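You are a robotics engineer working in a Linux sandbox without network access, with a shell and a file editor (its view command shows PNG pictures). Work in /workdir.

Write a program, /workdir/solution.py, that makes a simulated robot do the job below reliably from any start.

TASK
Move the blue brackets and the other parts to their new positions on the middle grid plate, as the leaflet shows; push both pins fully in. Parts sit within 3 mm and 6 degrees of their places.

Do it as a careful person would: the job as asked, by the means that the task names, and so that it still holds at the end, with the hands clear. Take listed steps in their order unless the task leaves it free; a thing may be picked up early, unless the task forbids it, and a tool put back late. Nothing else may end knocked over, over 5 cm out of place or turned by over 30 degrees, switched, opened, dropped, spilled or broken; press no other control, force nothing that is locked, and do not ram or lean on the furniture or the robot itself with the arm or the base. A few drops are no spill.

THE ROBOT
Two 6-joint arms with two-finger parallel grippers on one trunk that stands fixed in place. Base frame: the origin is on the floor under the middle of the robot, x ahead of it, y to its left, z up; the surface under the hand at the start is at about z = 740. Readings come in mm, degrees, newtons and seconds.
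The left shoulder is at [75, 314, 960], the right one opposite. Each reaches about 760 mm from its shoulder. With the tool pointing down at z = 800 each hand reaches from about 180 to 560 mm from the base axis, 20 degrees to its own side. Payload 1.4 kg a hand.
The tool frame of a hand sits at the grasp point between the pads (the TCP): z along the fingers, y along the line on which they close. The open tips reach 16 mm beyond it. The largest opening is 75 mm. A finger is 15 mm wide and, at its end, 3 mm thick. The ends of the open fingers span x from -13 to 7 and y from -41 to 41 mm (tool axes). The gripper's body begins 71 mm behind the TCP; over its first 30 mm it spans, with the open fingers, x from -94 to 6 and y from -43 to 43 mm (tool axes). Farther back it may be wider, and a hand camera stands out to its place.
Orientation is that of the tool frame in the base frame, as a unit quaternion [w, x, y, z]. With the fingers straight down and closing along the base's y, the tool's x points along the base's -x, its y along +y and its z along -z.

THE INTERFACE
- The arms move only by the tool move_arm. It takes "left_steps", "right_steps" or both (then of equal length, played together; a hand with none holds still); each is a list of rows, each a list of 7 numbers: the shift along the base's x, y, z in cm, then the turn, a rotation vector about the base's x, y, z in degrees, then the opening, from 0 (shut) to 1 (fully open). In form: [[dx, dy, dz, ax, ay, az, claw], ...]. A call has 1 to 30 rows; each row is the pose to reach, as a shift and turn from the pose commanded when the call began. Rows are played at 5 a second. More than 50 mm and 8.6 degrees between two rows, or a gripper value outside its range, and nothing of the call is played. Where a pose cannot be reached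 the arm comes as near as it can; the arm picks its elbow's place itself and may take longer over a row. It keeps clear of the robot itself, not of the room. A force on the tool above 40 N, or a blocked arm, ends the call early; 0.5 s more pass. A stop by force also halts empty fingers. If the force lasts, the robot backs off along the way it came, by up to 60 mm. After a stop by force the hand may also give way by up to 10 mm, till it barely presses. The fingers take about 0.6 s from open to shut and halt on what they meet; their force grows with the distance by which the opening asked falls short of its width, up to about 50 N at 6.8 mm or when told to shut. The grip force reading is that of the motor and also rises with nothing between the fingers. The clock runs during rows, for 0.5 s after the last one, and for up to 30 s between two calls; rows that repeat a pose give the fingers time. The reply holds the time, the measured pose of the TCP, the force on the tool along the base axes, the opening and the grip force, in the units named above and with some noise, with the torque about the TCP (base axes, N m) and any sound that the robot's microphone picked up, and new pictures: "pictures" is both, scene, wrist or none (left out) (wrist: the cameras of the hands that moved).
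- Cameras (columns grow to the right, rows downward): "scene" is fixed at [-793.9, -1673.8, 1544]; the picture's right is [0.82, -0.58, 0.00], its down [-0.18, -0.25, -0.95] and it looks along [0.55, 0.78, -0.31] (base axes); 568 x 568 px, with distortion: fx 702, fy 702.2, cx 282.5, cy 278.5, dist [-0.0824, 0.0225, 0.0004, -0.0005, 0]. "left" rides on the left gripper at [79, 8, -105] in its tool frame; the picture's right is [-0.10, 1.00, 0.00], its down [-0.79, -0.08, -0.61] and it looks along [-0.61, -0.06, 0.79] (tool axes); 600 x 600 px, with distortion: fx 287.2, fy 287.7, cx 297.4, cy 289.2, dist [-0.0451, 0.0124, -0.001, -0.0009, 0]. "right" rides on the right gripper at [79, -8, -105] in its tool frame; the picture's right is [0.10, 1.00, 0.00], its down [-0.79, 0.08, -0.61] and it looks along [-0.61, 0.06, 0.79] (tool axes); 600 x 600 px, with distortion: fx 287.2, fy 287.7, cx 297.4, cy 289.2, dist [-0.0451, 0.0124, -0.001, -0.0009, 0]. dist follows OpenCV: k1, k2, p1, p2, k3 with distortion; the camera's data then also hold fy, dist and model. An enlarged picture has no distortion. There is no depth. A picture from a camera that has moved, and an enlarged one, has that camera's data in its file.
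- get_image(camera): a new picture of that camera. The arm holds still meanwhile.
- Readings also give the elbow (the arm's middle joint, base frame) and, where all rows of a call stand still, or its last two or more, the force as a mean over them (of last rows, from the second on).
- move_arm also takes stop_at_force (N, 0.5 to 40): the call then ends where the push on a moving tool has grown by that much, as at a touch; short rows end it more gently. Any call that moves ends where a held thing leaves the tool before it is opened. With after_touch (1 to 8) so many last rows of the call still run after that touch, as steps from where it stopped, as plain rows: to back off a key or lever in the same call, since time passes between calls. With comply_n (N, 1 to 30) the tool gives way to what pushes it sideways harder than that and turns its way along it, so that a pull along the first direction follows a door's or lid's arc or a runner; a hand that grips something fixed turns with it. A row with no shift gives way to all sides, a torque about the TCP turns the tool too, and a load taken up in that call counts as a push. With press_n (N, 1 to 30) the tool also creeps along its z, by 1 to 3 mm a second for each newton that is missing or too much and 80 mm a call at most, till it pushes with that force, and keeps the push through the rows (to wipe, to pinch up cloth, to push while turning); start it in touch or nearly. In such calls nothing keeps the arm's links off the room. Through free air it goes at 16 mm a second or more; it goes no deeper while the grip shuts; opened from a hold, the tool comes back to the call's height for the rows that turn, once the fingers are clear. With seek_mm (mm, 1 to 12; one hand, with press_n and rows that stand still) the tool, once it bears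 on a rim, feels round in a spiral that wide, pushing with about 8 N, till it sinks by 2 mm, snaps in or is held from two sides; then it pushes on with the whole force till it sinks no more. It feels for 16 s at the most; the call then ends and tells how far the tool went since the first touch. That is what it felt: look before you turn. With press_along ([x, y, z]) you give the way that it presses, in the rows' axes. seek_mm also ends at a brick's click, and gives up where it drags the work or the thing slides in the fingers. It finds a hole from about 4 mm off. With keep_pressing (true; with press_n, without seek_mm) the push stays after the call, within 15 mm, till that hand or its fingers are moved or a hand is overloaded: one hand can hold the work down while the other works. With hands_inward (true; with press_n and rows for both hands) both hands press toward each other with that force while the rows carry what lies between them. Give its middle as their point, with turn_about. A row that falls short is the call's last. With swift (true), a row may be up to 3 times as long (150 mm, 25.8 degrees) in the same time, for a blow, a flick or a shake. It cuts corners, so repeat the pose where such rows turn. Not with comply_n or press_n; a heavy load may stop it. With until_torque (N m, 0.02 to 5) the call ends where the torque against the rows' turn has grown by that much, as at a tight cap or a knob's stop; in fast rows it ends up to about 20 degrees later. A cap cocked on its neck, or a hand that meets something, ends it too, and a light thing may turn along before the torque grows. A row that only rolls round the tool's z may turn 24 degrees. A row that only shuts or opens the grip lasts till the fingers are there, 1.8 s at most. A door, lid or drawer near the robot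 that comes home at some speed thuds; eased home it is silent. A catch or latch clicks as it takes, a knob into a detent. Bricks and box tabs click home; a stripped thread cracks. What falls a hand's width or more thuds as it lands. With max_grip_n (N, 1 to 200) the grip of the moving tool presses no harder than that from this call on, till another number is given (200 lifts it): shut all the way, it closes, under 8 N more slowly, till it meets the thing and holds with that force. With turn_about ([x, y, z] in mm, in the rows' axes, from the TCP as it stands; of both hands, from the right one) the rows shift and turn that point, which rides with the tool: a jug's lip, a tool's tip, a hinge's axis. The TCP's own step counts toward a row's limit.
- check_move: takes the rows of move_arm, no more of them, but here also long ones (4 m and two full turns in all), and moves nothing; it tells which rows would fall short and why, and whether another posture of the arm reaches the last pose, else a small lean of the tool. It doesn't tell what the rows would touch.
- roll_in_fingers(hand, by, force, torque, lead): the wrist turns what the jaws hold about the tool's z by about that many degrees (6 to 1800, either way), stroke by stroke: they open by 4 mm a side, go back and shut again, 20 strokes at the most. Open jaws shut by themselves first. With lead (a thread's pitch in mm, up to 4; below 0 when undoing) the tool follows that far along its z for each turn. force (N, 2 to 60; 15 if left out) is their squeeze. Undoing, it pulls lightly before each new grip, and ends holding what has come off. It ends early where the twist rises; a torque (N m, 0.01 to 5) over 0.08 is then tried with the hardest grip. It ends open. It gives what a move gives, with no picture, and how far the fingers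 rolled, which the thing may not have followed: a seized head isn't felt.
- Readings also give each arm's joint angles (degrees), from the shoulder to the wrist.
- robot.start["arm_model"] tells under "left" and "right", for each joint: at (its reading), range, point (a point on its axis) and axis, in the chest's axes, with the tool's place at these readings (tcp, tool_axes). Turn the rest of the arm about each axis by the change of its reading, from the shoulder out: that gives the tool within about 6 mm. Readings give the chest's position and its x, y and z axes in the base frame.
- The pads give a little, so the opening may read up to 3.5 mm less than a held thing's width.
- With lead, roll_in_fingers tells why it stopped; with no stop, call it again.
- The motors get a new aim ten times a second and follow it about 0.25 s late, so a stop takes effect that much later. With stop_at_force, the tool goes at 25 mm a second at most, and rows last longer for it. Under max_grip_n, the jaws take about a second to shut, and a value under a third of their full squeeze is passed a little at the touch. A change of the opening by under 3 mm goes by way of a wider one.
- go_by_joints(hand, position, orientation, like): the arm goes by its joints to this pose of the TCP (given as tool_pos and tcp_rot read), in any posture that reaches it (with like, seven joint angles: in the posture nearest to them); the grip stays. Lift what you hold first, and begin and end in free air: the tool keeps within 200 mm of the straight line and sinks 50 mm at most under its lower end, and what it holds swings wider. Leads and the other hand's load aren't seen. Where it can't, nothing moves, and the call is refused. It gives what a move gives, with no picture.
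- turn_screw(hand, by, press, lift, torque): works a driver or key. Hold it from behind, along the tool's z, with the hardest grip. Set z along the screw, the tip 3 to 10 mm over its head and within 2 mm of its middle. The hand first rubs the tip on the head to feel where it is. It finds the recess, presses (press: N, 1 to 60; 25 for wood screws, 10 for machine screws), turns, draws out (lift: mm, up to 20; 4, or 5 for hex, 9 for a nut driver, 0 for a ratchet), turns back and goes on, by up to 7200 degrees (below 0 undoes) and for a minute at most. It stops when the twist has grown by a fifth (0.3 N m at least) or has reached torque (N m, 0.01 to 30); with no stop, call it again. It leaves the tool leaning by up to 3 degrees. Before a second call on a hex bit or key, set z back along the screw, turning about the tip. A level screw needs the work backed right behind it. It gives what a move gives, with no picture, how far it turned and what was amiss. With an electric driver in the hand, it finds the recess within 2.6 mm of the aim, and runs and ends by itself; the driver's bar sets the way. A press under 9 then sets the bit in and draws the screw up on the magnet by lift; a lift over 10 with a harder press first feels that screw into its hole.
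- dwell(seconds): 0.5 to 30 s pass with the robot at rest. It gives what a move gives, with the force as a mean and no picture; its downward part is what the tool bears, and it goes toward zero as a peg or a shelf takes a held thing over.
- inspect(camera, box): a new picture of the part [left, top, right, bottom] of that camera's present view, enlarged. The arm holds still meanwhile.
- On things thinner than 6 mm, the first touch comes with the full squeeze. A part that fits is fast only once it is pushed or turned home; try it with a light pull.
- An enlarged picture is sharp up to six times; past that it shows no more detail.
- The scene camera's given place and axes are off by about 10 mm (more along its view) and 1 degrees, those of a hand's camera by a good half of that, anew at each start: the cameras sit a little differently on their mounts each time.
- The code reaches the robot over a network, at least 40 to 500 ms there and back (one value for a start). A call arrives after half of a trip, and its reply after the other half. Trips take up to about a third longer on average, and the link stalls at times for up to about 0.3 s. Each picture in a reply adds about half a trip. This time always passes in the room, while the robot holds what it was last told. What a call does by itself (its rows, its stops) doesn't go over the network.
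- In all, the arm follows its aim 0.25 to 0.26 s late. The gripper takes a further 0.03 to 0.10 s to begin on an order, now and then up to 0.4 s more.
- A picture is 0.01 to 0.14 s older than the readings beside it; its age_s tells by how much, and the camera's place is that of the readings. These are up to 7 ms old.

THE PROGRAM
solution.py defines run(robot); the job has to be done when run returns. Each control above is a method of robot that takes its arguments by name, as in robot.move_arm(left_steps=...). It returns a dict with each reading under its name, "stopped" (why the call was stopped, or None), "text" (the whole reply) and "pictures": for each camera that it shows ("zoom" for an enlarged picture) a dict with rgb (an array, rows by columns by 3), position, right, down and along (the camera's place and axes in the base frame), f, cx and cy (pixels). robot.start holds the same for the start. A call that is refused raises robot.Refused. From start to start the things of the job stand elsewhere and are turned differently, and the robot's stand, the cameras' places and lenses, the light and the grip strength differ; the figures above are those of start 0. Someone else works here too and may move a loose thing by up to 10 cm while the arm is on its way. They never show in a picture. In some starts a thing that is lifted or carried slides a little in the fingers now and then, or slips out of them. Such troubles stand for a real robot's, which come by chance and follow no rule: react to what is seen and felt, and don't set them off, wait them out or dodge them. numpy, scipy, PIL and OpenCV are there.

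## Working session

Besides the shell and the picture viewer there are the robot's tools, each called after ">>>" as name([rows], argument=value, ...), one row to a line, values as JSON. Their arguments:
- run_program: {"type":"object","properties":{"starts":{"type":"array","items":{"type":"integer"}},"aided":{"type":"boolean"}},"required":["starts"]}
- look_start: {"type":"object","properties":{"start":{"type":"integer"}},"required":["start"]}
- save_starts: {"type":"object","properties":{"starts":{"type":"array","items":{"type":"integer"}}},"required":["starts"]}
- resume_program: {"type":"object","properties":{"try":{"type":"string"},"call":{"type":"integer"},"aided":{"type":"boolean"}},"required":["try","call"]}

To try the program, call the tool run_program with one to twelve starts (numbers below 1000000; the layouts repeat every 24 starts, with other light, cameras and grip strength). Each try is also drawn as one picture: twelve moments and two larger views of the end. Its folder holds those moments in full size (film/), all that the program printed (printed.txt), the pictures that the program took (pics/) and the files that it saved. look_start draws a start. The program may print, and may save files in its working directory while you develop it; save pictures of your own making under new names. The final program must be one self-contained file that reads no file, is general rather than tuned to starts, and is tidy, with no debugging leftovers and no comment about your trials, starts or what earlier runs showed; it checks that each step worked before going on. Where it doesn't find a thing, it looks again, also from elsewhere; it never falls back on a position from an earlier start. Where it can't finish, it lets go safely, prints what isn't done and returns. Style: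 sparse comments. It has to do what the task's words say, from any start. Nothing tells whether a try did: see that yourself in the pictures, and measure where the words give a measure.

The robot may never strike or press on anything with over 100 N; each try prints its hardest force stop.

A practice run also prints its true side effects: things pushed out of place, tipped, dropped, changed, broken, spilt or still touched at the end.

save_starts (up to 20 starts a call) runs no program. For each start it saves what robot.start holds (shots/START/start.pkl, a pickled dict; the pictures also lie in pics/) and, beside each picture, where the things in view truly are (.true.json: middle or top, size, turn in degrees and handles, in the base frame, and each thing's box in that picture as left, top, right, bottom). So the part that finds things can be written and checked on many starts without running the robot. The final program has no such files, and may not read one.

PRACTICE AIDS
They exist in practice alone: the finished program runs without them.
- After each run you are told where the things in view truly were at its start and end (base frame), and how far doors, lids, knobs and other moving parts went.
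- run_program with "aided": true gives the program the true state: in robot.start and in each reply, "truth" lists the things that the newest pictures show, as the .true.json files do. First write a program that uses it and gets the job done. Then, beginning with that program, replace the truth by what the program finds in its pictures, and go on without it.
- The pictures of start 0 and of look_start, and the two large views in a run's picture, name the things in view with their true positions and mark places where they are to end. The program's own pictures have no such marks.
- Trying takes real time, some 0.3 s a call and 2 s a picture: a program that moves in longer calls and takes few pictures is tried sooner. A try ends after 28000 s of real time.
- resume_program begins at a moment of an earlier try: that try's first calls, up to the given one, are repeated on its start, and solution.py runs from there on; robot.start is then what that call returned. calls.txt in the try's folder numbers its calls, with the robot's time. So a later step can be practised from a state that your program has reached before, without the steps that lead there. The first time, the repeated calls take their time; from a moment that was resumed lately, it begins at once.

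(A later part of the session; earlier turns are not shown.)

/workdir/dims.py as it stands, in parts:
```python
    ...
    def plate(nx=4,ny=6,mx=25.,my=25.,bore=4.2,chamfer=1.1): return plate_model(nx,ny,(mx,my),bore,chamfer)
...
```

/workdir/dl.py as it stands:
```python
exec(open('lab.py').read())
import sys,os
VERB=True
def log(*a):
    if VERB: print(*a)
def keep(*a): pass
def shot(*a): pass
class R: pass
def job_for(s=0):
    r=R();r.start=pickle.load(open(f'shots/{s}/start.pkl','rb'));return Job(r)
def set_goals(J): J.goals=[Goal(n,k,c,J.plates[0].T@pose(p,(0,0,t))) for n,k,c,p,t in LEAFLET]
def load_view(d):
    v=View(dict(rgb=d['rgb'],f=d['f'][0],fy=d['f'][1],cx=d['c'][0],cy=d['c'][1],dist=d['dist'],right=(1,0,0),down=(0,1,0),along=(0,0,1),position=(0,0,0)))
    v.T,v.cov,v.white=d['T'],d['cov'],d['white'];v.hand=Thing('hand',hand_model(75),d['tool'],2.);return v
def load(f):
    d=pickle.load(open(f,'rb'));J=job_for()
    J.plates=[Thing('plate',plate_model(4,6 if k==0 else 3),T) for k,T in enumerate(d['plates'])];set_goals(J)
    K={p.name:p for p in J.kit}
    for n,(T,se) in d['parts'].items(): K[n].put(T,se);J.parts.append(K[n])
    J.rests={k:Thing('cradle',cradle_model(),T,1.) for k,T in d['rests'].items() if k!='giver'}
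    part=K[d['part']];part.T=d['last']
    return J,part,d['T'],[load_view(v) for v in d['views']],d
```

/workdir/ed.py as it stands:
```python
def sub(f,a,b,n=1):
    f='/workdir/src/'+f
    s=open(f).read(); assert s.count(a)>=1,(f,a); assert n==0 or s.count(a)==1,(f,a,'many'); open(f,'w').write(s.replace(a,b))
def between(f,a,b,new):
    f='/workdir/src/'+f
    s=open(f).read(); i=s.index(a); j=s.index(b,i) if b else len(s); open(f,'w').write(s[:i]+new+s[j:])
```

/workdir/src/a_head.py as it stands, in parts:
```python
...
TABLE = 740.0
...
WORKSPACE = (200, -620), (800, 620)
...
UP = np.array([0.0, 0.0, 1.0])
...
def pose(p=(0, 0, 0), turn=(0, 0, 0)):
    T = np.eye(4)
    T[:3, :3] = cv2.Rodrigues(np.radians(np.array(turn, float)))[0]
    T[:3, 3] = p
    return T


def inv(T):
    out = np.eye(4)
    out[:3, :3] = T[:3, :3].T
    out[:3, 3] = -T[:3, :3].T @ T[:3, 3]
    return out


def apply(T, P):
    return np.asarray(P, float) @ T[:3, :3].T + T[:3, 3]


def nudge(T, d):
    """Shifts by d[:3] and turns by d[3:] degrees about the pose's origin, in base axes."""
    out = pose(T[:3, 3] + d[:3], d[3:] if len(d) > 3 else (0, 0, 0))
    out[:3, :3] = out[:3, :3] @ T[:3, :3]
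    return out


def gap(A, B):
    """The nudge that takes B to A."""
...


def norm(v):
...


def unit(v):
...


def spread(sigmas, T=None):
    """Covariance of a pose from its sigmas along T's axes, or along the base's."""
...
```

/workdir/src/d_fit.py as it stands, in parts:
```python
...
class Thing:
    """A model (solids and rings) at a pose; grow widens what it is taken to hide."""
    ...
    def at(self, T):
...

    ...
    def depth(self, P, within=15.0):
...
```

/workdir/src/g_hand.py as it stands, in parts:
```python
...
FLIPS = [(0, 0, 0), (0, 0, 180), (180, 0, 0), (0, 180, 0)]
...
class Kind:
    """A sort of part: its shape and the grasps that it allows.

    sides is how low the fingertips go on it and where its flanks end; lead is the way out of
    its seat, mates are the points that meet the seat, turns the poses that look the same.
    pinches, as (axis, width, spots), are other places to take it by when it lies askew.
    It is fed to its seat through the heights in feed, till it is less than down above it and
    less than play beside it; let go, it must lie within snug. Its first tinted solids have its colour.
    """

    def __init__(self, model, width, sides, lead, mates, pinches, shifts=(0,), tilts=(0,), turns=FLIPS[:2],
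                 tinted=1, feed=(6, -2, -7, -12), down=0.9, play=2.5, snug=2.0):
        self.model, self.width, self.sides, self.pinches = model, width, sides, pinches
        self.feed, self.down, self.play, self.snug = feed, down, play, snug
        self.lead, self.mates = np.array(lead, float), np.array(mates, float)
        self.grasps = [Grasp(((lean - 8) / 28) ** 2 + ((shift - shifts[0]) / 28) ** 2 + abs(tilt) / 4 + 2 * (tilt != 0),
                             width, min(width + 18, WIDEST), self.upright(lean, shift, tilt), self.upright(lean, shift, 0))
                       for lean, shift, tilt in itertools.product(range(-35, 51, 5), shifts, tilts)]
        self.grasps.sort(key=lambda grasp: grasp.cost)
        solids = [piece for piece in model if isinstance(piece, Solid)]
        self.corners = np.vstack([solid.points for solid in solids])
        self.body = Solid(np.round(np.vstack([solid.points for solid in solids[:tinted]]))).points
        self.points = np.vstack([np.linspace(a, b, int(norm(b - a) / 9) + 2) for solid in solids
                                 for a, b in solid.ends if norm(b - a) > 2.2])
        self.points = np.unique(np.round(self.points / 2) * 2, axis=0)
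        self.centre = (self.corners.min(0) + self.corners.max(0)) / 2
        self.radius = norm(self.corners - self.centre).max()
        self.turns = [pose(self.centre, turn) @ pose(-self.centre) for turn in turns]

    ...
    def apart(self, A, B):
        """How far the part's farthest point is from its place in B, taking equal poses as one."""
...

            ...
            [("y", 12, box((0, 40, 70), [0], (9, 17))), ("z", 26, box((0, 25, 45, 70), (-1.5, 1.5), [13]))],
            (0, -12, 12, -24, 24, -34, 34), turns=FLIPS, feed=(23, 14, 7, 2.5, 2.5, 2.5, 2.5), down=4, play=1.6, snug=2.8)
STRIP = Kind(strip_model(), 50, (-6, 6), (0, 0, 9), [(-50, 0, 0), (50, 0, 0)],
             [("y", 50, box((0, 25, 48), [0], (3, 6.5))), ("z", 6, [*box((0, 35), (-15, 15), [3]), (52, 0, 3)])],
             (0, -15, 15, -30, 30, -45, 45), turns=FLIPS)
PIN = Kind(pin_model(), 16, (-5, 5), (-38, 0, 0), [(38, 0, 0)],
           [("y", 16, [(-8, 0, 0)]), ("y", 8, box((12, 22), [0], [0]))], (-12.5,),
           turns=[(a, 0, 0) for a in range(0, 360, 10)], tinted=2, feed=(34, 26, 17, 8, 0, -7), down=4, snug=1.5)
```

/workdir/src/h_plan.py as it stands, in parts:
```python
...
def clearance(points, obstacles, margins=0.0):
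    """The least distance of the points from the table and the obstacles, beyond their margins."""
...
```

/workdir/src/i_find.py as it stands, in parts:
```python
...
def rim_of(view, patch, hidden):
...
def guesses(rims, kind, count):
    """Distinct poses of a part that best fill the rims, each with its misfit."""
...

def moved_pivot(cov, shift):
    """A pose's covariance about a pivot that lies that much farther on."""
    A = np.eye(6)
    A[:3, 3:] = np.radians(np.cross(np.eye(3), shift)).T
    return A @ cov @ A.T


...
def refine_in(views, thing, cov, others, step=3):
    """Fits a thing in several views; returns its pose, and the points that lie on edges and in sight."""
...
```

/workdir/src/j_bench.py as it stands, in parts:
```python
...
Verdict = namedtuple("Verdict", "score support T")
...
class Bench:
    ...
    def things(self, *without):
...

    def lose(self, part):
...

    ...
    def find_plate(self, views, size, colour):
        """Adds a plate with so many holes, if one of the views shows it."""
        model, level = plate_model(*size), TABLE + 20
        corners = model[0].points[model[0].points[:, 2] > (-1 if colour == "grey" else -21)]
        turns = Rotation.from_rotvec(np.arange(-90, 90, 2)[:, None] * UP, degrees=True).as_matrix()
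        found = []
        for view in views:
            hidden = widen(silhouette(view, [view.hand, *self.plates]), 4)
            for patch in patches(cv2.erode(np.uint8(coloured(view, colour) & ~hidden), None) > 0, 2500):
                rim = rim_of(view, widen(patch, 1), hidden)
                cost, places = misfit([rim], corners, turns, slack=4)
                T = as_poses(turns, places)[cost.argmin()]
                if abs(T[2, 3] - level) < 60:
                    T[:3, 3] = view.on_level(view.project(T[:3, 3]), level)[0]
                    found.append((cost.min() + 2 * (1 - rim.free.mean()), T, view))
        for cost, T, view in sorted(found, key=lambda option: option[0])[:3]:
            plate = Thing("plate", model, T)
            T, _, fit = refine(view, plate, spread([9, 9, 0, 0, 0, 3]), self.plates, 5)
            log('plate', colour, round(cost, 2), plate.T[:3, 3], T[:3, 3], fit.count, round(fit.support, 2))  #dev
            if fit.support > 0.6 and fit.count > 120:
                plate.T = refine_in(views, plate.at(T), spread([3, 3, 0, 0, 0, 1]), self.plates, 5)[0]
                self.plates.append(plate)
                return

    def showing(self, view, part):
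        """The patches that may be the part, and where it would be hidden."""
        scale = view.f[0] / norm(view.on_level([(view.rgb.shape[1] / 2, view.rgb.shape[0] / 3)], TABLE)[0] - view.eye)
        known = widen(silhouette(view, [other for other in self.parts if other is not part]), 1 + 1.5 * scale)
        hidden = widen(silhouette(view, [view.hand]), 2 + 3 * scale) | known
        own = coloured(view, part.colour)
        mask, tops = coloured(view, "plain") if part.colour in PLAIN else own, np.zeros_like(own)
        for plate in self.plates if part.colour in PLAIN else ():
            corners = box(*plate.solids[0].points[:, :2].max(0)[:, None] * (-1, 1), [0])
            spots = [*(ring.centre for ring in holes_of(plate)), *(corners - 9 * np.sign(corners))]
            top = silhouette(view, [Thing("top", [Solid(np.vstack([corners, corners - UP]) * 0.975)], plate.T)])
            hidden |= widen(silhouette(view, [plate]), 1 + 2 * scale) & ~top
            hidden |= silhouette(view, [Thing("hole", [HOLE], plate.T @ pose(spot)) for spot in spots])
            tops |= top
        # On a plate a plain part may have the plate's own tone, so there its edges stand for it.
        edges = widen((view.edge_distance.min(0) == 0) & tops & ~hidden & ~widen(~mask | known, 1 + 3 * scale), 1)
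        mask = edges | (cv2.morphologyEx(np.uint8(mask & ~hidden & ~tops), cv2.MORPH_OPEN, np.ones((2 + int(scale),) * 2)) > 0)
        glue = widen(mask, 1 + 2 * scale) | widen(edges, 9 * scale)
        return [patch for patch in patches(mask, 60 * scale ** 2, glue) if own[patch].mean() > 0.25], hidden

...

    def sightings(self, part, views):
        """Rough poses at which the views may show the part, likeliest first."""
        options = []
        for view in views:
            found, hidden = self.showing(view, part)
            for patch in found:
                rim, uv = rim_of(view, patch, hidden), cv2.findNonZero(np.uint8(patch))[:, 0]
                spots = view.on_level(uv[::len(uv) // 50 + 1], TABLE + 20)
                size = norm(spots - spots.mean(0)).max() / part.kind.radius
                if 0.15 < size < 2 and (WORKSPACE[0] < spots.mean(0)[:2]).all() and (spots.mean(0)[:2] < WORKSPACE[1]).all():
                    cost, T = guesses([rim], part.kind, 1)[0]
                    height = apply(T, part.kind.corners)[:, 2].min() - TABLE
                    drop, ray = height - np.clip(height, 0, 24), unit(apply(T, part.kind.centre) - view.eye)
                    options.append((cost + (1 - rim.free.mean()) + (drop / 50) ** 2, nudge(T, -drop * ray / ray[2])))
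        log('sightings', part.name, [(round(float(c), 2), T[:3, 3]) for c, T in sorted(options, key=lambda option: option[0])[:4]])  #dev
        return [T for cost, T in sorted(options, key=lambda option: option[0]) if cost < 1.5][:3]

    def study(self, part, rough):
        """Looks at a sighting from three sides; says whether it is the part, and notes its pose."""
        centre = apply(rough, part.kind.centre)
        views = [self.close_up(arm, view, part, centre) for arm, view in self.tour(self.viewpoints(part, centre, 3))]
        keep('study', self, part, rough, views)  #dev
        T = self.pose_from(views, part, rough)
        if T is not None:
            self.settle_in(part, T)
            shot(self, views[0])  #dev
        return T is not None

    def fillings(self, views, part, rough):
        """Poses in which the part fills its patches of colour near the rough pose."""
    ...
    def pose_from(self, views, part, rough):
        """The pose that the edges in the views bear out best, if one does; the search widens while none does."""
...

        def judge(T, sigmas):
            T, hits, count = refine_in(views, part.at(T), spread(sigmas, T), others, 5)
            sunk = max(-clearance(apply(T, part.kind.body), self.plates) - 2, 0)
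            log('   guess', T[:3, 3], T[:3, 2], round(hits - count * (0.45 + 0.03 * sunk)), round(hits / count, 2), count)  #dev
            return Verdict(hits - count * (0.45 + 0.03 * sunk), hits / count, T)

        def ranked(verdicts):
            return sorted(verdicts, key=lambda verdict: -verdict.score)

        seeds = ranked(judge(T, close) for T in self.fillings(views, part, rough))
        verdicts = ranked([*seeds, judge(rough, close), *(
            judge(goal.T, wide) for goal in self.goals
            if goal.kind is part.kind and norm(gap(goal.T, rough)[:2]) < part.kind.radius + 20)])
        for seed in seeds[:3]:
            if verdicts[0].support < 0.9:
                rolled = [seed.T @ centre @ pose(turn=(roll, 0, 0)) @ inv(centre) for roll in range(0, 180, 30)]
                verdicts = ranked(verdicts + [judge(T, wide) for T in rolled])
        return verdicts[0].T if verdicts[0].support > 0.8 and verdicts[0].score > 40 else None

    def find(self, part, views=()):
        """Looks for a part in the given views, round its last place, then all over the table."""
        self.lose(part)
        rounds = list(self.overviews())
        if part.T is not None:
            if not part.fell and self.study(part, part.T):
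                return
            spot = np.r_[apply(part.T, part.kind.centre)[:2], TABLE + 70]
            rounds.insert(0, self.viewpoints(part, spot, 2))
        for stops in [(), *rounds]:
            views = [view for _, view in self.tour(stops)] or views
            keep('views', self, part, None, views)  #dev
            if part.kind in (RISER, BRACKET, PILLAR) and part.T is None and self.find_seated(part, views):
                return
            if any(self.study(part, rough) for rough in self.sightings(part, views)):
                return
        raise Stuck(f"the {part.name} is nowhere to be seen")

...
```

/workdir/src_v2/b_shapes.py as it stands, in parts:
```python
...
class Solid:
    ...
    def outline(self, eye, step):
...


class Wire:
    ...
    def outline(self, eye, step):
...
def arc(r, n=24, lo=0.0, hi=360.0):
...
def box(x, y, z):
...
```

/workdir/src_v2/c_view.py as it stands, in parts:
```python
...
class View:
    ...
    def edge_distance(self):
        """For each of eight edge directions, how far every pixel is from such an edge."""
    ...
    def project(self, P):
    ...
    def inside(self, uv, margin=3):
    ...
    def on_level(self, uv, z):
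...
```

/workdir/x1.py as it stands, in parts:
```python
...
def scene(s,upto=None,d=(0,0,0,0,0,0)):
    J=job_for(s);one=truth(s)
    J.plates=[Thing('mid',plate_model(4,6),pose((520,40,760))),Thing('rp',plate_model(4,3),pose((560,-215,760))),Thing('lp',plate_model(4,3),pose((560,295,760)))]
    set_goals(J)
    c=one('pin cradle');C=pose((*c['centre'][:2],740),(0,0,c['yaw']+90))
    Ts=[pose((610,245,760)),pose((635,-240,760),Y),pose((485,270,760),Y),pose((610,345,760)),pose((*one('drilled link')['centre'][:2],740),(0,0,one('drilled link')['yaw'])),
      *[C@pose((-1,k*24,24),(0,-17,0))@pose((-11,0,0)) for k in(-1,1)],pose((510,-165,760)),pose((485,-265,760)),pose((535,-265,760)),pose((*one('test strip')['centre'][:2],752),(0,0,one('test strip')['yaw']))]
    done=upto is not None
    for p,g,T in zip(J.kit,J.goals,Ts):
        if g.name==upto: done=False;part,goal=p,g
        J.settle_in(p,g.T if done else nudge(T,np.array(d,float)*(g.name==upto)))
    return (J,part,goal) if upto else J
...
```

View /workdir/o.png

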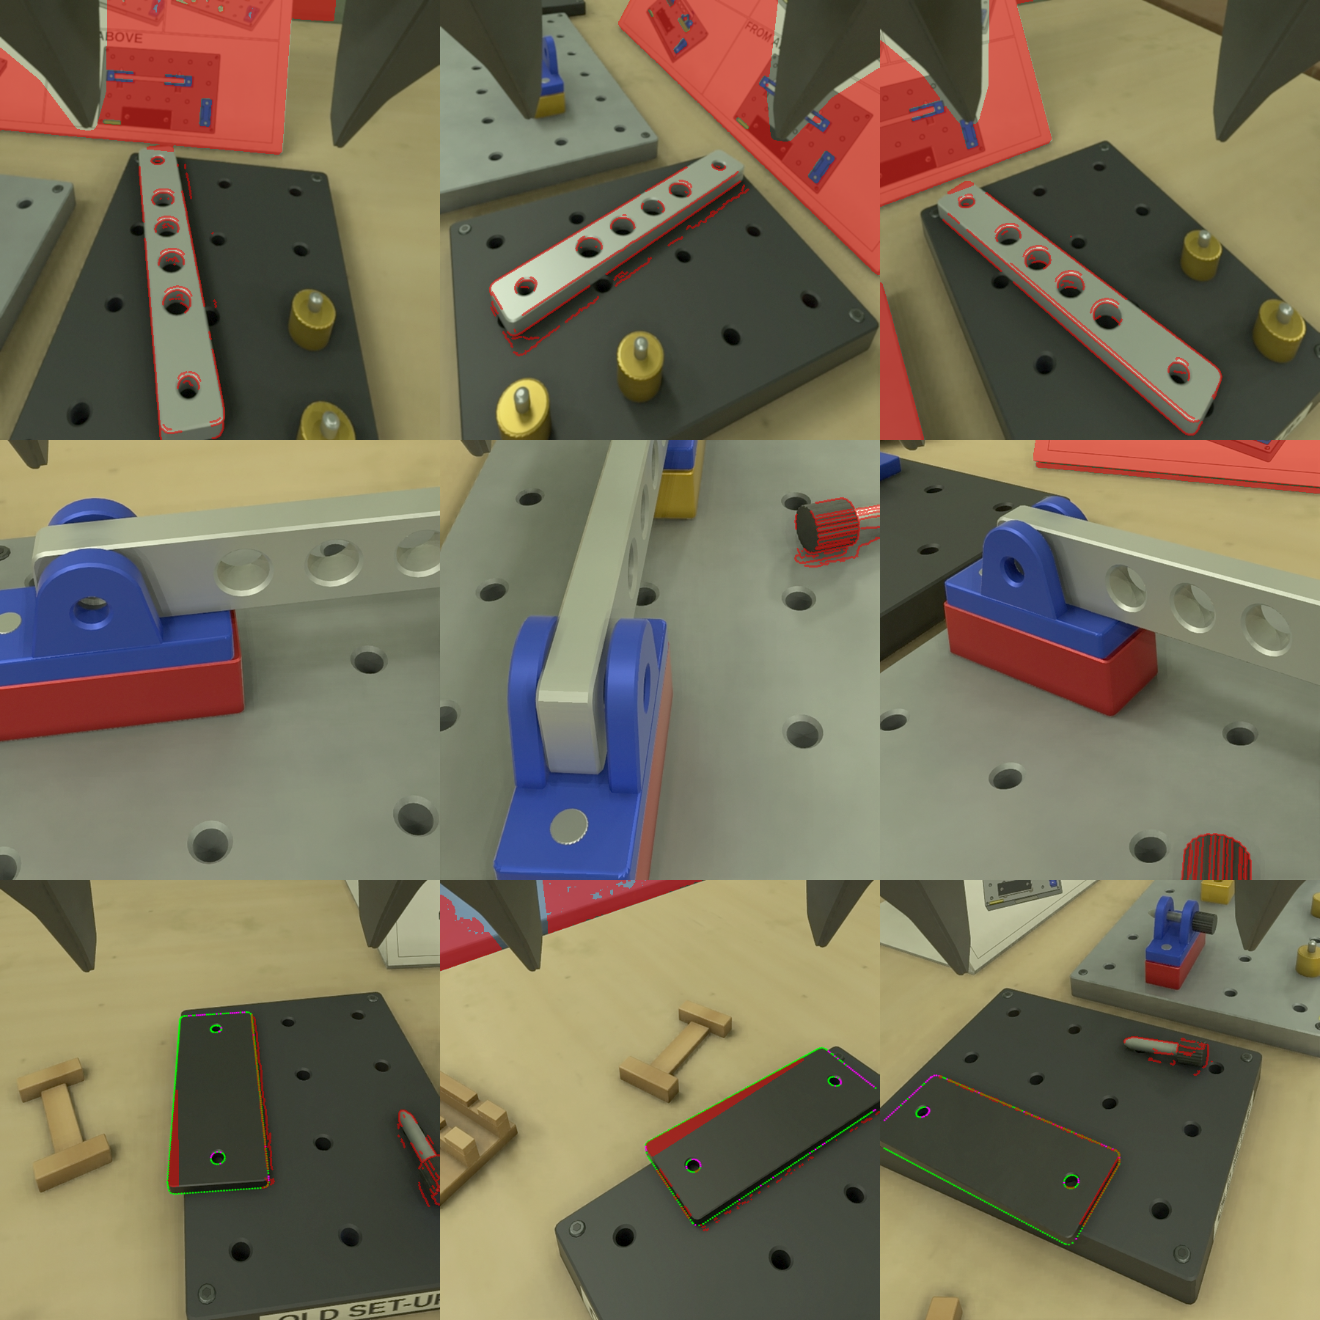

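```bash
cd /workdir; cp -r src src_v3; python3 - <<'EOF'
from ed import *
sub('g_hand.py',"""    less than play beside it; let go, it must lie within snug. Its first tinted solids have its colour.
""","""    less than play beside it; let go, it must lie within snug. Its first tinted solids have its colour.
    flats, as (turn, height of its outline), are the ways in which it lies on a level surface.
""")
sub('g_hand.py',"""tinted=1, feed=(6, -2, -7, -12), down=0.9, play=2.5, snug=2.0):""","""tinted=1, feed=(6, -2, -7, -12), down=0.9, play=2.5, snug=2.0, flats=()):""")
sub('g_hand.py',"self.feed, self.down, self.play, self.snug = feed, down, play, snug","self.feed, self.down, self.play, self.snug, self.flats = feed, down, play, snug, flats")
sub('g_hand.py',"down=4, play=1.6, snug=2.8)","down=4, play=1.6, snug=2.8,\n            flats=[((90, 0, 0), 11.5), ((0, 0, 0), 25.5)])")
sub('g_hand.py',"(0, -15, 15, -30, 30, -45, 45), turns=FLIPS)","(0, -15, 15, -30, 30, -45, 45), turns=FLIPS, flats=[((0, 0, 0), 5.5)])")
sub('g_hand.py',"down=4, snug=1.5)","down=4, snug=1.5,\n           flats=[((0, 7, 0), 7)])")
sub('i_find.py','''def moved_pivot(''','''def edge_evidence(views, hidden, P):
    """For eight level directions, how well edges that run that way fall on the points P in the views."""
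    evidence, seen_by = np.zeros((8, *P.shape[:2]), np.float32), 1
    for view, blind in zip(views, hidden):
        uv = view.project(P)
        u, v = np.moveaxis((uv + 0.5).astype(int).clip(0, min(blind.shape) - 1), -1, 0)
        seen, pixel = view.inside(uv) & ~blind[v, u], norm(P - view.eye) / view.f[0]
        steps = np.stack([view.project(P + e) - uv for e in np.eye(3)[:2]], -1)
        for k, way in enumerate(arc(1, 16)[:8]):
            run = steps @ way
            bins = np.round(np.arctan2(run[..., 0], -run[..., 1]) * 8 / np.pi).astype(int) % 8
            evidence[k] += seen * (1 / (1 + (view.edge_distance[bins, v, u] * pixel / 2.5) ** 2) - 0.3)
        seen_by = seen_by + seen
    return evidence / np.float32(seen_by)


def lying_flat(views, hidden, kind, lo, hi, level):
    """Scored poses between lo and hi at which a part that lies flat on that level has its outline on edges."""
    xs, ys = (np.arange(a - kind.radius, b + kind.radius, 2.0) for a, b in zip(lo, hi))
    options, rim = [], int(kind.radius / 2) + 1
    for turn, height in kind.flats:
        evidence = edge_evidence(views, hidden, box(xs, ys, [level + height]).reshape(len(xs), len(ys), 3))
        for yaw in np.arange(0, 360 if kind is PIN else 180, 200 / kind.radius):
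            T = pose(turn=(0, 0, yaw)) @ pose(turn=turn) @ pose(-kind.centre)
            T[2, 3] += level - apply(T, kind.corners)[:, 2].min()
            eye = apply(inv(T), 1e4 * UP)
            P, N, _ = (np.vstack(rows) for rows in zip(*(piece.outline(eye, 5) for piece in kind.model)))
            N, cells = N @ T[:3, :3].T, np.round(apply(T, P)[:, :2] / 2).astype(int) + rim
            bins = np.round(np.arctan2(N[:, 0], -N[:, 1]) * 8 / np.pi).astype(int) % 8
            score = sum(evidence[k, i:i + len(xs) - 2 * rim, j:j + len(ys) - 2 * rim] for k, (i, j) in zip(bins, cells)) / len(P)
            for i, j in np.argwhere((score > 0.08) & (score == cv2.dilate(score, np.ones((15, 15))))):
                options.append((score[i, j], nudge(T, (xs[i + rim], ys[j + rim], 0))))
    return options


def moved_pivot(''')
sub('j_bench.py','plate = Thing("plate", model, T)','plate = Thing(colour, model, T)')
sub('j_bench.py',"""            tops |= top
""","""            if {part.colour, plate.name} == {"grey", "black"}:
                mask &= own | ~top
            else:
                tops |= top
""")
sub('j_bench.py','''    def sightings(self, part, views):''','''    def flat_poses(self, part, views, lo, hi):
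        """Distinct poses between lo and hi in which the views may show the part lying flat, likeliest first."""
        hidden, poses = [self.showing(view, part)[1] for view in views], []
        options = [option for level in (TABLE, TABLE + 20) for option in lying_flat(views, hidden, part.kind, lo, hi, level)]
        for score, T in sorted(options, key=lambda option: -option[0]):
            centre = apply(T, part.kind.centre)
            borne = centre[2] < TABLE + 20 or min(plate.depth(np.array([(*centre[:2], TABLE + 10)]))[0] for plate in self.plates) < 0
            if (len(poses) < 3 and borne and clearance(apply(T, part.kind.points), [*self.plates, *self.parts]) > -4
                    and all(part.kind.apart(T, other) > 20 for other in poses)):
                log('   flat', round(float(score), 2), centre, T[:3, 0], T[:3, 2])  #dev
                poses.append(T)
        return poses

    def sightings(self, part, views):''')
EOF
sed -i "s/J.plates=\[Thing('plate',plate_model/J.plates=[Thing('grey' if k==0 else 'black',plate_model/" dl.py
sed -i "s/Thing('mid'/Thing('grey'/;s/Thing('rp'/Thing('black'/;s/Thing('lp'/Thing('black'/" x1.py
cat > x2.py <<'EOF'
exec(open('dl.py').read())
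NAME={'link':'drilled link','strip':'test strip','first pin':'clevis pin','second pin':'clevis pin'}
for f in sys.argv[1:]:
    J,part,rough,views,d=load(f)
    if part.name not in NAME or not views: continue
    J.lose(part)
    print('==',f,part.name,len(views),[(t['centre'],t['yaw'],t['tilt']) for t in d['truth'] or [] if t['name']==NAME[part.name]])
    t=time.time()
    if rough is None: J.flat_poses(part,views,*WORKSPACE);J.sightings(part,views)
    else: c=apply(rough,part.kind.centre)[:2];J.flat_poses(part,views,c-45,c+45)
    print(f'   {time.time()-t:.1f}s')
EOF
python3 x2.py runs/019_start39/k02[2359]*.pkl runs/019_start26/k03[47]_views.pkl runs/019_start22/k04[2456]*.pkl runs/019_start39/k00[79]_views.pkl runs/019_start39/k011_views.pkl
```

```text
== runs/019_start39/k022_views.pkl link 2 [([567.0, -188.0, 766.0], 17.0, 90)]
   flat 0.34 [ 563.39 -188.61  766.  ] [0.96 0.27 0.  ] [ 0.27 -0.96  0.  ]
   flat 0.29 [675.39  -4.61 753.  ] [-0.01  1.    0.  ] [0. 0. 1.]
   flat 0.28 [ 675.39 -168.61  753.  ] [-0.01  1.    0.  ] [0. 0. 1.]
sightings link [(0.61, array([ 567.94, -201.48,  781.43])), (0.68, array([499.65,  45.66, 798.61])), (6.66, array([ 554.59, -109.94,  798.62])), (6.93, array([530.04, -85.23, 818.99]))]
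   10.3s
== runs/019_start39/k023_study.pkl link 3 [([567.0, -188.0, 766.0], 17.0, 90)]
   flat 0.42 [ 563.88 -188.09  766.  ] [0.96 0.27 0.  ] [ 0.27 -0.96  0.  ]
   flat 0.31 [ 587.88 -182.09  766.  ] [0.96 0.27 0.  ] [ 0.27 -0.96  0.  ]
   flat 0.31 [ 541.88 -194.09  766.  ] [0.96 0.27 0.  ] [ 0.27 -0.96  0.  ]
   1.4s
== runs/019_start39/k025_views.pkl link 4 [([567.0, -188.0, 766.0], 17.0, 90)]
   flat 0.38 [679.39  33.39 753.  ] [-0.01  1.    0.  ] [0. 0. 1.]
   flat 0.35 [677.39 -32.61 753.  ] [-0.01  1.    0.  ] [0. 0. 1.]
   flat 0.35 [677.39 -84.61 753.  ] [-0.01  1.    0.  ] [0. 0. 1.]
sightings link [(0.64, array([ 554.88, -179.44,  804.44])), (0.75, array([622.28,  45.49, 836.72])), (0.75, array([ 632.81, -173.15,  833.28])), (0.75, array([ 551.07, -217.14,  817.41]))]
   12.5s
== runs/019_start39/k029_views.pkl link 4 [([567.0, -188.0, 766.0], 17.0, 90)]
   flat 0.39 [679.39  15.39 753.  ] [-0.01  1.    0.  ] [0. 0. 1.]
   flat 0.37 [679.39 -78.61 753.  ] [-0.01  1.    0.  ] [0. 0. 1.]
   flat 0.37 [679.39 -54.61 753.  ] [-0.01  1.    0.  ] [0. 0. 1.]
sightings link [(0.71, array([ 529.57, -149.15,  805.78])), (0.79, array([635.34, -68.93, 810.03])), (0.83, array([616.65, -26.1 , 819.09])), (0.92, array([ 561.16, -166.38,  792.78]))]
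   9.4s
== runs/019_start26/k034_views.pkl second pin 2 [([484.0, 476.0, 764.0], -86.0, 107), ([468.0, 31.0, 767.0], -75.0, 83)]
   flat 0.3 [472.03  34.03 766.54] [-0.88 -0.46 -0.12] [-0.11 -0.06  0.99]
   flat 0.22 [ 396.03 -585.97  746.54] [ 0.92  0.36 -0.12] [0.11 0.04 0.99]
   flat 0.21 [ 404.03 -581.97  746.54] [-0.93 -0.34 -0.12] [-0.11 -0.04  0.99]
sightings second pin [(0.84, array([538.01, 112.9 , 769.55])), (1.0, array([ 447.91, -151.61,  786.75])), (2.19, array([529.  ,  70.52, 779.33])), (2.31, array([478.33,  52.18, 781.1 ]))]
   2.2s
== runs/019_start26/k037_views.pkl second pin 4 [([484.0, 476.0, 764.0], -86.0, 107), ([468.0, 31.0, 767.0], -75.0, 83)]
   flat 0.23 [470.03  38.03 766.54] [-0.93 -0.34 -0.12] [-0.11 -0.04  0.99]
   flat 0.21 [496.03 440.03 746.54] [-0.17  0.98 -0.12] [-0.02  0.12  0.99]
   flat 0.19 [514.03 480.03 746.54] [ 0.15 -0.98 -0.12] [ 0.02 -0.12  0.99]
sightings second pin [(0.37, array([547.09, -53.84, 768.62])), (0.4, array([521.07, 163.23, 768.77])), (0.51, array([608.77, 323.7 , 768.06])), (0.51, array([543.72,  38.06, 769.62]))]
   3.3s
== runs/019_start22/k042_views.pkl strip 2 [([584.0, 444.0, 755.0], 21.0, 0)]
   flat 0.13 [585.33 447.33 743.  ] [0.94 0.35 0.  ] [0. 0. 1.]
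   flat 0.12 [743.33  99.33 743.  ] [0.1 1.  0. ] [0. 0. 1.]
   flat 0.11 [417.33 489.33 743.  ] [-0.35  0.94  0.  ] [0. 0. 1.]
sightings strip [(0.07, array([583.81, 448.06, 749.02])), (0.09, array([585.26, 458.86, 742.8 ])), (0.83, array([478.39, 189.33, 795.83])), (1.0, array([569.08, 374.14, 803.24]))]
   2.0s
== runs/019_start22/k044_views.pkl strip 2 [([579.0, 349.0, 763.0], -3.0, 0)]
   flat 0.18 [575.33 351.33 763.  ] [-1.    0.04  0.  ] [0. 0. 1.]
   flat 0.15 [743.33 131.33 743.  ] [0.05 1.   0.  ] [0. 0. 1.]
   flat 0.13 [743.33 111.33 743.  ] [0.05 1.   0.  ] [0. 0. 1.]
sightings strip [(0.25, array([508.75, 354.21, 829.53])), (0.63, array([510.17, 382.96, 812.8 ])), (0.72, array([506.58, 199.  , 810.23])), (0.79, array([501.79, 251.  , 817.76]))]
   2.1s
== runs/019_start22/k045_study.pkl strip 3 [([579.0, 349.0, 763.0], -3.0, 0)]
   flat 0.14 [551.45 353.75 763.  ] [-1.    0.04  0.  ] [0. 0. 1.]
   0.5s
== runs/019_start22/k046_study.pkl strip 3 [([562.0, 292.0, 763.0], 21.0, 0)]
   flat 0.11 [591.05 308.28 763.  ] [0.92 0.4  0.  ] [0. 0. 1.]
   0.5s
== runs/019_start39/k007_views.pkl link 4 [([495.0, -353.0, 753.0], -16.0, 0)]
   flat 0.37 [679.39  35.39 753.  ] [-0.01  1.    0.  ] [0. 0. 1.]
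   flat 0.37 [677.39 -10.61 753.  ] [-0.01  1.    0.  ] [0. 0. 1.]
   flat 0.36 [677.39 -80.61 753.  ] [-0.01  1.    0.  ] [0. 0. 1.]
sightings link [(0.05, array([ 488.08, -349.96,  740.46])), (0.31, array([ 482.5 , -337.95,  755.  ])), (0.53, array([508.8 , 396.95, 814.56])), (0.55, array([ 469.28, -312.47,  761.2 ]))]
   6.8s
== runs/019_start39/k009_views.pkl strip 4 [([676.0, 441.0, 755.0], -10.0, 0)]
   flat 0.13 [719.33  91.33 743.  ] [-0.  1.  0.] [0. 0. 1.]
   flat 0.13 [659.33   9.33 743.  ] [0.05 1.   0.  ] [0. 0. 1.]
   flat 0.13 [659.33 -24.67 743.  ] [0.05 1.   0.  ] [0. 0. 1.]
sightings strip [(0.25, array([701.52, 448.53, 744.5 ])), (0.28, array([704.73, 442.57, 741.4 ])), (0.4, array([698.81, 451.31, 746.52])), (0.69, array([587.59, 316.92, 815.08]))]
   2.9s
== runs/019_start39/k011_views.pkl first pin 4 [([510.0, 484.0, 764.0], -100.0, 107), ([502.0, 437.0, 764.0], -100.0, 107)]
   flat 0.22 [698.03 116.03 746.54] [-0.09 -0.99 -0.12] [-0.01 -0.12  0.99]
   flat 0.2 [692.03  58.03 746.54] [-0.34 -0.93 -0.12] [-0.04 -0.11  0.99]
   flat 0.2 [688.03  20.03 746.54] [-0.05  0.99 -0.12] [-0.01  0.12  0.99]
sightings first pin [(0.06, array([505.02, 440.53, 772.85])), (0.07, array([517.61, 487.93, 768.11])), (0.31, array([509.78, 443.06, 764.72])), (0.39, array([623.58, 317.26, 768.06]))]
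   2.4s
```

```bash
cd /workdir; python3 - <<'EOF'
from ed import *
between('i_find.py','def lying_flat(','def moved_pivot(','''def lying_flat(views, hidden, kind, plate):
    """Scored poses at which a part that lies flat on the plate has its outline on edges."""
    corners, options, rim = apply(plate.T, plate.solids[0].points), [], int(kind.radius / 2) + 1
    xs, ys, _ = (np.arange(a - 2 * rim, b + 2 * rim, 2.0) for a, b in zip(corners.min(0), corners.max(0)))
    for turn, height in kind.flats:
        evidence = edge_evidence(views, hidden, box(xs, ys, [plate.T[2, 3] + height]).reshape(len(xs), len(ys), 3))
        for yaw in np.arange(0, 360 if kind is PIN else 180, 200 / kind.radius):
            T = pose(turn=(0, 0, yaw)) @ pose(turn=turn) @ pose(-kind.centre)
            T[2, 3] += plate.T[2, 3] - apply(T, kind.corners)[:, 2].min()
            P, N, _ = map(np.vstack, zip(*(piece.outline(apply(inv(T), 1e4 * UP), 5) for piece in kind.model)))
            N, cells = N @ T[:3, :3].T, np.round(apply(T, P)[:, :2] / 2).astype(int) + rim
            bins = np.round(np.arctan2(N[:, 0], -N[:, 1]) * 8 / np.pi).astype(int) % 8
            score = np.mean([evidence[k, i:i + len(xs) - 2 * rim, j:j + len(ys) - 2 * rim]
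                             for k, (i, j) in zip(bins, cells)], 0)
            for i, j in np.argwhere((score > 0.08) & (score == cv2.dilate(score, np.ones((15, 15))))):
                options.append((score[i, j], nudge(T, (xs[i + rim], ys[j + rim], 0))))
    return options


''')
between('j_bench.py','    def flat_poses(','    def study(','''    def flat_poses(self, part, views):
        """Distinct poses in which the views may show the part lying flat on a plate, each with its cost."""
        hidden, found = [self.showing(view, part)[1] for view in views], []
        options = [option for plate in self.plates for option in lying_flat(views, hidden, part.kind, plate)]
        for score, T in sorted(options, key=lambda option: -option[0]):
            if (len(found) < 2 and all(part.kind.apart(T, other) > 20 for _, other in found)
                    and clearance(apply(T, part.kind.points), self.things(part)) > -4):
                log('   flat', round(float(score), 2), apply(T, part.kind.centre), T[:3, 0], T[:3, 2])  #dev
                found.append((0.6 - 1.5 * score, T))
        return found

    def sightings(self, part, views):
        """Rough poses at which the views may show the part, likeliest first."""
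        options = self.flat_poses(part, views)
        for view in views:
            found, hidden = self.showing(view, part)
            for patch in found:
                rim, uv = rim_of(view, patch, hidden), cv2.findNonZero(np.uint8(patch))[:, 0]
                spots = view.on_level(uv[::len(uv) // 50 + 1], TABLE + 20)
                size = norm(spots - spots.mean(0)).max() / part.kind.radius
                if 0.15 < size < 2 and (WORKSPACE[0] < spots.mean(0)[:2]).all() and (spots.mean(0)[:2] < WORKSPACE[1]).all():
                    cost, T = guesses([rim], part.kind, 1)[0]
                    height = apply(T, part.kind.corners)[:, 2].min() - TABLE
                    drop, ray = height - np.clip(height, 0, 24), unit(apply(T, part.kind.centre) - view.eye)
                    options.append((cost + (1 - rim.free.mean()) + (drop / 50) ** 2, nudge(T, -drop * ray / ray[2])))
        log('sightings', part.name, [(round(float(c), 2), T[:3, 3]) for c, T in sorted(options, key=lambda option: option[0])[:4]])  #dev
        return [T for cost, T in sorted(options, key=lambda option: option[0]) if cost < 1.5][:3]

''')
between('j_bench.py','        def judge(T, sigmas):','    def find(','''        def judge(T, sigmas):
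            T, hits, count = refine_in(views, part.at(T), spread(sigmas, T), others, 5)
            sunk = max(-clearance(apply(T, part.kind.body), self.plates) - 2, 0)
            if sunk > 6 or any(twin.kind is part.kind and part.kind.apart(T, twin.T) < 12 for twin in self.parts):
                hits = 0
            log('   guess', T[:3, 3], T[:3, 2], round(hits - count * (0.45 + 0.03 * sunk)), round(hits / count, 2), count)  #dev
            return Verdict(hits - count * (0.45 + 0.03 * sunk), hits / count, T)

        def ranked(verdicts):
            return sorted(verdicts, key=lambda verdict: -verdict.score)

        seeds = ranked(judge(T, close) for T in self.fillings(views, part, rough))
        verdicts = ranked([*seeds, judge(rough, close), *(judge(T, close) for _, T in self.flat_poses(part, views)), *(
            judge(goal.T, wide) for goal in self.goals
            if goal.kind is part.kind and norm(gap(goal.T, rough)[:2]) < part.kind.radius + 20)])
        for seed in seeds[:3]:
            if verdicts[0].support < 0.9:
                rolled = [seed.T @ centre @ pose(turn=(roll, 0, 0)) @ inv(centre) for roll in range(0, 180, 30)]
                verdicts = ranked(verdicts + [judge(T, wide) for T in rolled])
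        return verdicts[0].T if verdicts[0].support > 0.8 and verdicts[0].score > 40 else None

''')
EOF
cat > x2.py <<'EOF'
exec(open('dl.py').read())
NAME={'link':'drilled link','strip':'test strip','first pin':'clevis pin','second pin':'clevis pin'}
VS=[]
def log(*a):
    if a[0]=='   guess': VS.append(a[1:])
    else: print(*a)
for f in sys.argv[1:]:
    J,part,rough,views,d=load(f)
    if part.name not in NAME or not views: continue
    J.lose(part)
    print('==',f,part.name,len(views),[(t['centre'],t['yaw'],t['tilt']) for t in d['truth'] or [] if t['name']==NAME[part.name]])
    t=time.time()
    if rough is None: J.sightings(part,views)
    else:
        VS.clear();T=J.pose_from(views,part,rough);print('   rough',apply(rough,part.kind.centre),'->',None if T is None else (apply(T,part.kind.centre),T[:3,0]))
        for v in sorted(VS,key=lambda v:-v[2])[:2]: print('     ',*v)
    print(f'   {time.time()-t:.1f}s')
EOF
python3 x2.py runs/019_start39/k02[23568]*.pkl runs/019_start26/k03[47]_views.pkl runs/019_start22/k04[456]*.pkl runs/019_start39/k00[79]_views.pkl runs/019_start39/k011_views.pkl
```

```text
== runs/019_start39/k022_views.pkl link 2 [([567.0, -188.0, 766.0], 17.0, 90)]
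   flat 0.34 [ 564.71 -188.6   766.  ] [0.96 0.27 0.  ] [ 0.27 -0.96  0.  ]
   flat 0.25 [ 588.71 -180.6   766.  ] [0.96 0.27 0.  ] [ 0.27 -0.96  0.  ]
sightings link [(0.09, array([ 561.25, -176.07,  766.  ])), (0.23, array([ 585.25, -168.07,  766.  ])), (0.61, array([ 567.94, -201.48,  781.43])), (0.68, array([499.65,  45.66, 798.61]))]
   2.2s
== runs/019_start39/k023_study.pkl link 3 [([567.0, -188.0, 766.0], 17.0, 90)]
   flat 0.41 [ 564.71 -186.6   766.  ] [0.96 0.27 0.  ] [ 0.27 -0.96  0.  ]
   flat 0.33 [ 588.71 -180.6   766.  ] [0.96 0.27 0.  ] [ 0.27 -0.96  0.  ]
   rough [ 563.49 -214.48  799.58] -> (array([ 564.77, -187.54,  766.57]), array([0.96, 0.27, 0.  ]))
      [ 561.33 -175.01  766.68] [ 0.27 -0.96 -0.01] 457 1.0 834
      [ 584.61 -168.64  766.57] [ 0.26 -0.96 -0.01] 278 0.79 818
   7.2s
== runs/019_start39/k025_views.pkl link 4 [([567.0, -188.0, 766.0], 17.0, 90)]
   flat 0.34 [ 564.71 -186.6   766.  ] [0.96 0.27 0.  ] [ 0.27 -0.96  0.  ]
   flat 0.32 [ 656.71 -138.6   773.  ] [-0.01  1.    0.  ] [0. 0. 1.]
sightings link [(0.09, array([ 561.25, -174.07,  766.  ])), (0.12, array([ 656.71, -138.6 ,  760.  ])), (0.64, array([ 554.88, -179.44,  804.44])), (0.75, array([622.28,  45.49, 836.72]))]
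   3.2s
== runs/019_start39/k026_study.pkl link 3 [([567.0, -188.0, 766.0], 17.0, 90)]
   flat 0.43 [ 564.71 -186.6   766.  ] [0.96 0.27 0.  ] [ 0.27 -0.96  0.  ]
   flat 0.35 [ 588.71 -180.6   766.  ] [0.96 0.27 0.  ] [ 0.27 -0.96  0.  ]
   rough [ 546.96 -177.02  790.68] -> (array([ 564.79, -187.49,  766.55]), array([0.96, 0.27, 0.  ]))
      [ 561.34 -174.96  766.51] [ 0.27 -0.96  0.  ] 464 1.0 846
      [ 584.59 -168.62  766.44] [ 0.27 -0.96  0.  ] 258 0.77 819
   6.4s
== runs/019_start39/k028_study.pkl link 3 [([567.0, -188.0, 766.0], 17.0, 90)]
   flat 0.33 [ 566.71 -186.6   766.  ] [0.96 0.27 0.  ] [ 0.27 -0.96  0.  ]
   flat 0.29 [ 588.71 -180.6   766.  ] [0.96 0.27 0.  ] [ 0.27 -0.96  0.  ]
   rough [ 623.74 -169.72  824.62] -> (array([ 565.68, -187.26,  766.68]), array([0.96, 0.26, 0.  ]))
      [ 562.24 -174.73  766.4 ] [ 0.26 -0.96  0.02] 306 0.95 616
      [ 585.02 -168.67  766.47] [ 0.26 -0.96  0.02] 228 0.77 711
   6.2s
== runs/019_start26/k034_views.pkl second pin 2 [([484.0, 476.0, 764.0], -86.0, 107), ([468.0, 31.0, 767.0], -75.0, 83)]
   flat 0.28 [472.24  35.29 766.54] [-0.88 -0.46 -0.12] [-0.11 -0.06  0.99]
   flat 0.17 [468.24  39.29 766.54] [ 0.87  0.48 -0.12] [0.11 0.06 0.99]
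sightings second pin [(0.18, array([481.94,  40.31, 767.88])), (0.34, array([458.66,  34.07, 767.88])), (0.84, array([538.01, 112.9 , 769.55])), (1.0, array([ 447.91, -151.61,  786.75]))]
   0.8s
== runs/019_start26/k037_views.pkl second pin 4 [([484.0, 476.0, 764.0], -86.0, 107), ([468.0, 31.0, 767.0], -75.0, 83)]
   flat 0.22 [468.24  37.29 766.54] [-0.93 -0.34 -0.12] [-0.11 -0.04  0.99]
   flat 0.16 [468.24  29.29 766.54] [ 0.92  0.36 -0.12] [0.11 0.04 0.99]
sightings second pin [(0.27, array([478.49,  41.07, 767.88])), (0.36, array([458.08,  25.3 , 767.88])), (0.37, array([547.09, -53.84, 768.62])), (0.4, array([521.07, 163.23, 768.77]))]
   1.8s
== runs/019_start22/k044_views.pkl strip 2 [([579.0, 349.0, 763.0], -3.0, 0)]
   flat 0.17 [575.4  352.15 763.  ] [-1.    0.04  0.  ] [0. 0. 1.]
   flat 0.08 [ 591.86 -244.37  763.  ] [1. 0. 0.] [0. 0. 1.]
sightings strip [(0.25, array([508.75, 354.21, 829.53])), (0.35, array([575.4 , 352.15, 760.  ])), (0.47, array([ 591.86, -244.37,  760.  ])), (0.63, array([510.17, 382.96, 812.8 ]))]
   1.1s
== runs/019_start22/k045_study.pkl strip 3 [([579.0, 349.0, 763.0], -3.0, 0)]
   flat 0.35 [575.4  352.15 763.  ] [-1.    0.04  0.  ] [0. 0. 1.]
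   rough [509.12 351.43 828.47] -> (array([576.73, 351.95, 763.48]), array([-1.  ,  0.05,  0.  ]))
      [576.73 351.94 760.48] [0. 0. 1.] 276 0.95 552
      [576.33 351.56 766.34] [-0.    0.02  1.  ] 114 0.65 560
   3.6s
== runs/019_start22/k046_study.pkl strip 3 [([562.0, 292.0, 763.0], 21.0, 0)]
   flat 0.3 [559.4  294.15 763.  ] [0.92 0.4  0.  ] [0. 0. 1.]
   rough [576.72 351.95 763.5 ] -> (array([559.95, 295.37, 763.24]), array([0.93, 0.37, 0.  ]))
      [559.96 295.37 760.24] [-0.  0.  1.] 252 0.89 578
      [593.72 343.58 752.02] [ 0.1   0.09 -0.99] 25 0.83 113
   6.3s
== runs/019_start39/k007_views.pkl link 4 [([495.0, -353.0, 753.0], -16.0, 0)]
   flat 0.3 [ 656.71 -138.6   773.  ] [-0.01  1.    0.  ] [0. 0. 1.]
   flat 0.12 [ 638.71 -144.6   773.  ] [0.3  0.96 0.  ] [0. 0. 1.]
sightings link [(0.05, array([ 488.08, -349.96,  740.46])), (0.15, array([ 656.71, -138.6 ,  760.  ])), (0.31, array([ 482.5 , -337.95,  755.  ])), (0.42, array([ 638.71, -144.6 ,  760.  ]))]
   3.2s
== runs/019_start39/k009_views.pkl strip 4 [([676.0, 441.0, 755.0], -10.0, 0)]
sightings strip [(0.25, array([701.52, 448.53, 744.5 ])), (0.28, array([704.73, 442.57, 741.4 ])), (0.4, array([698.81, 451.31, 746.52])), (0.69, array([587.59, 316.92, 815.08]))]
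   1.6s
== runs/019_start39/k011_views.pkl first pin 4 [([510.0, 484.0, 764.0], -100.0, 107), ([502.0, 437.0, 764.0], -100.0, 107)]
   flat 0.14 [432.13 153.11 766.54] [ 0.03 -0.99 -0.12] [ 0.   -0.12  0.99]
   flat 0.12 [ 654.71 -162.6   766.54] [-0.05  0.99 -0.12] [-0.01  0.12  0.99]
sightings first pin [(0.06, array([505.02, 440.53, 772.85])), (0.07, array([517.61, 487.93, 768.11])), (0.31, array([509.78, 443.06, 764.72])), (0.38, array([431.8 , 164.02, 767.88]))]
   1.4s
```

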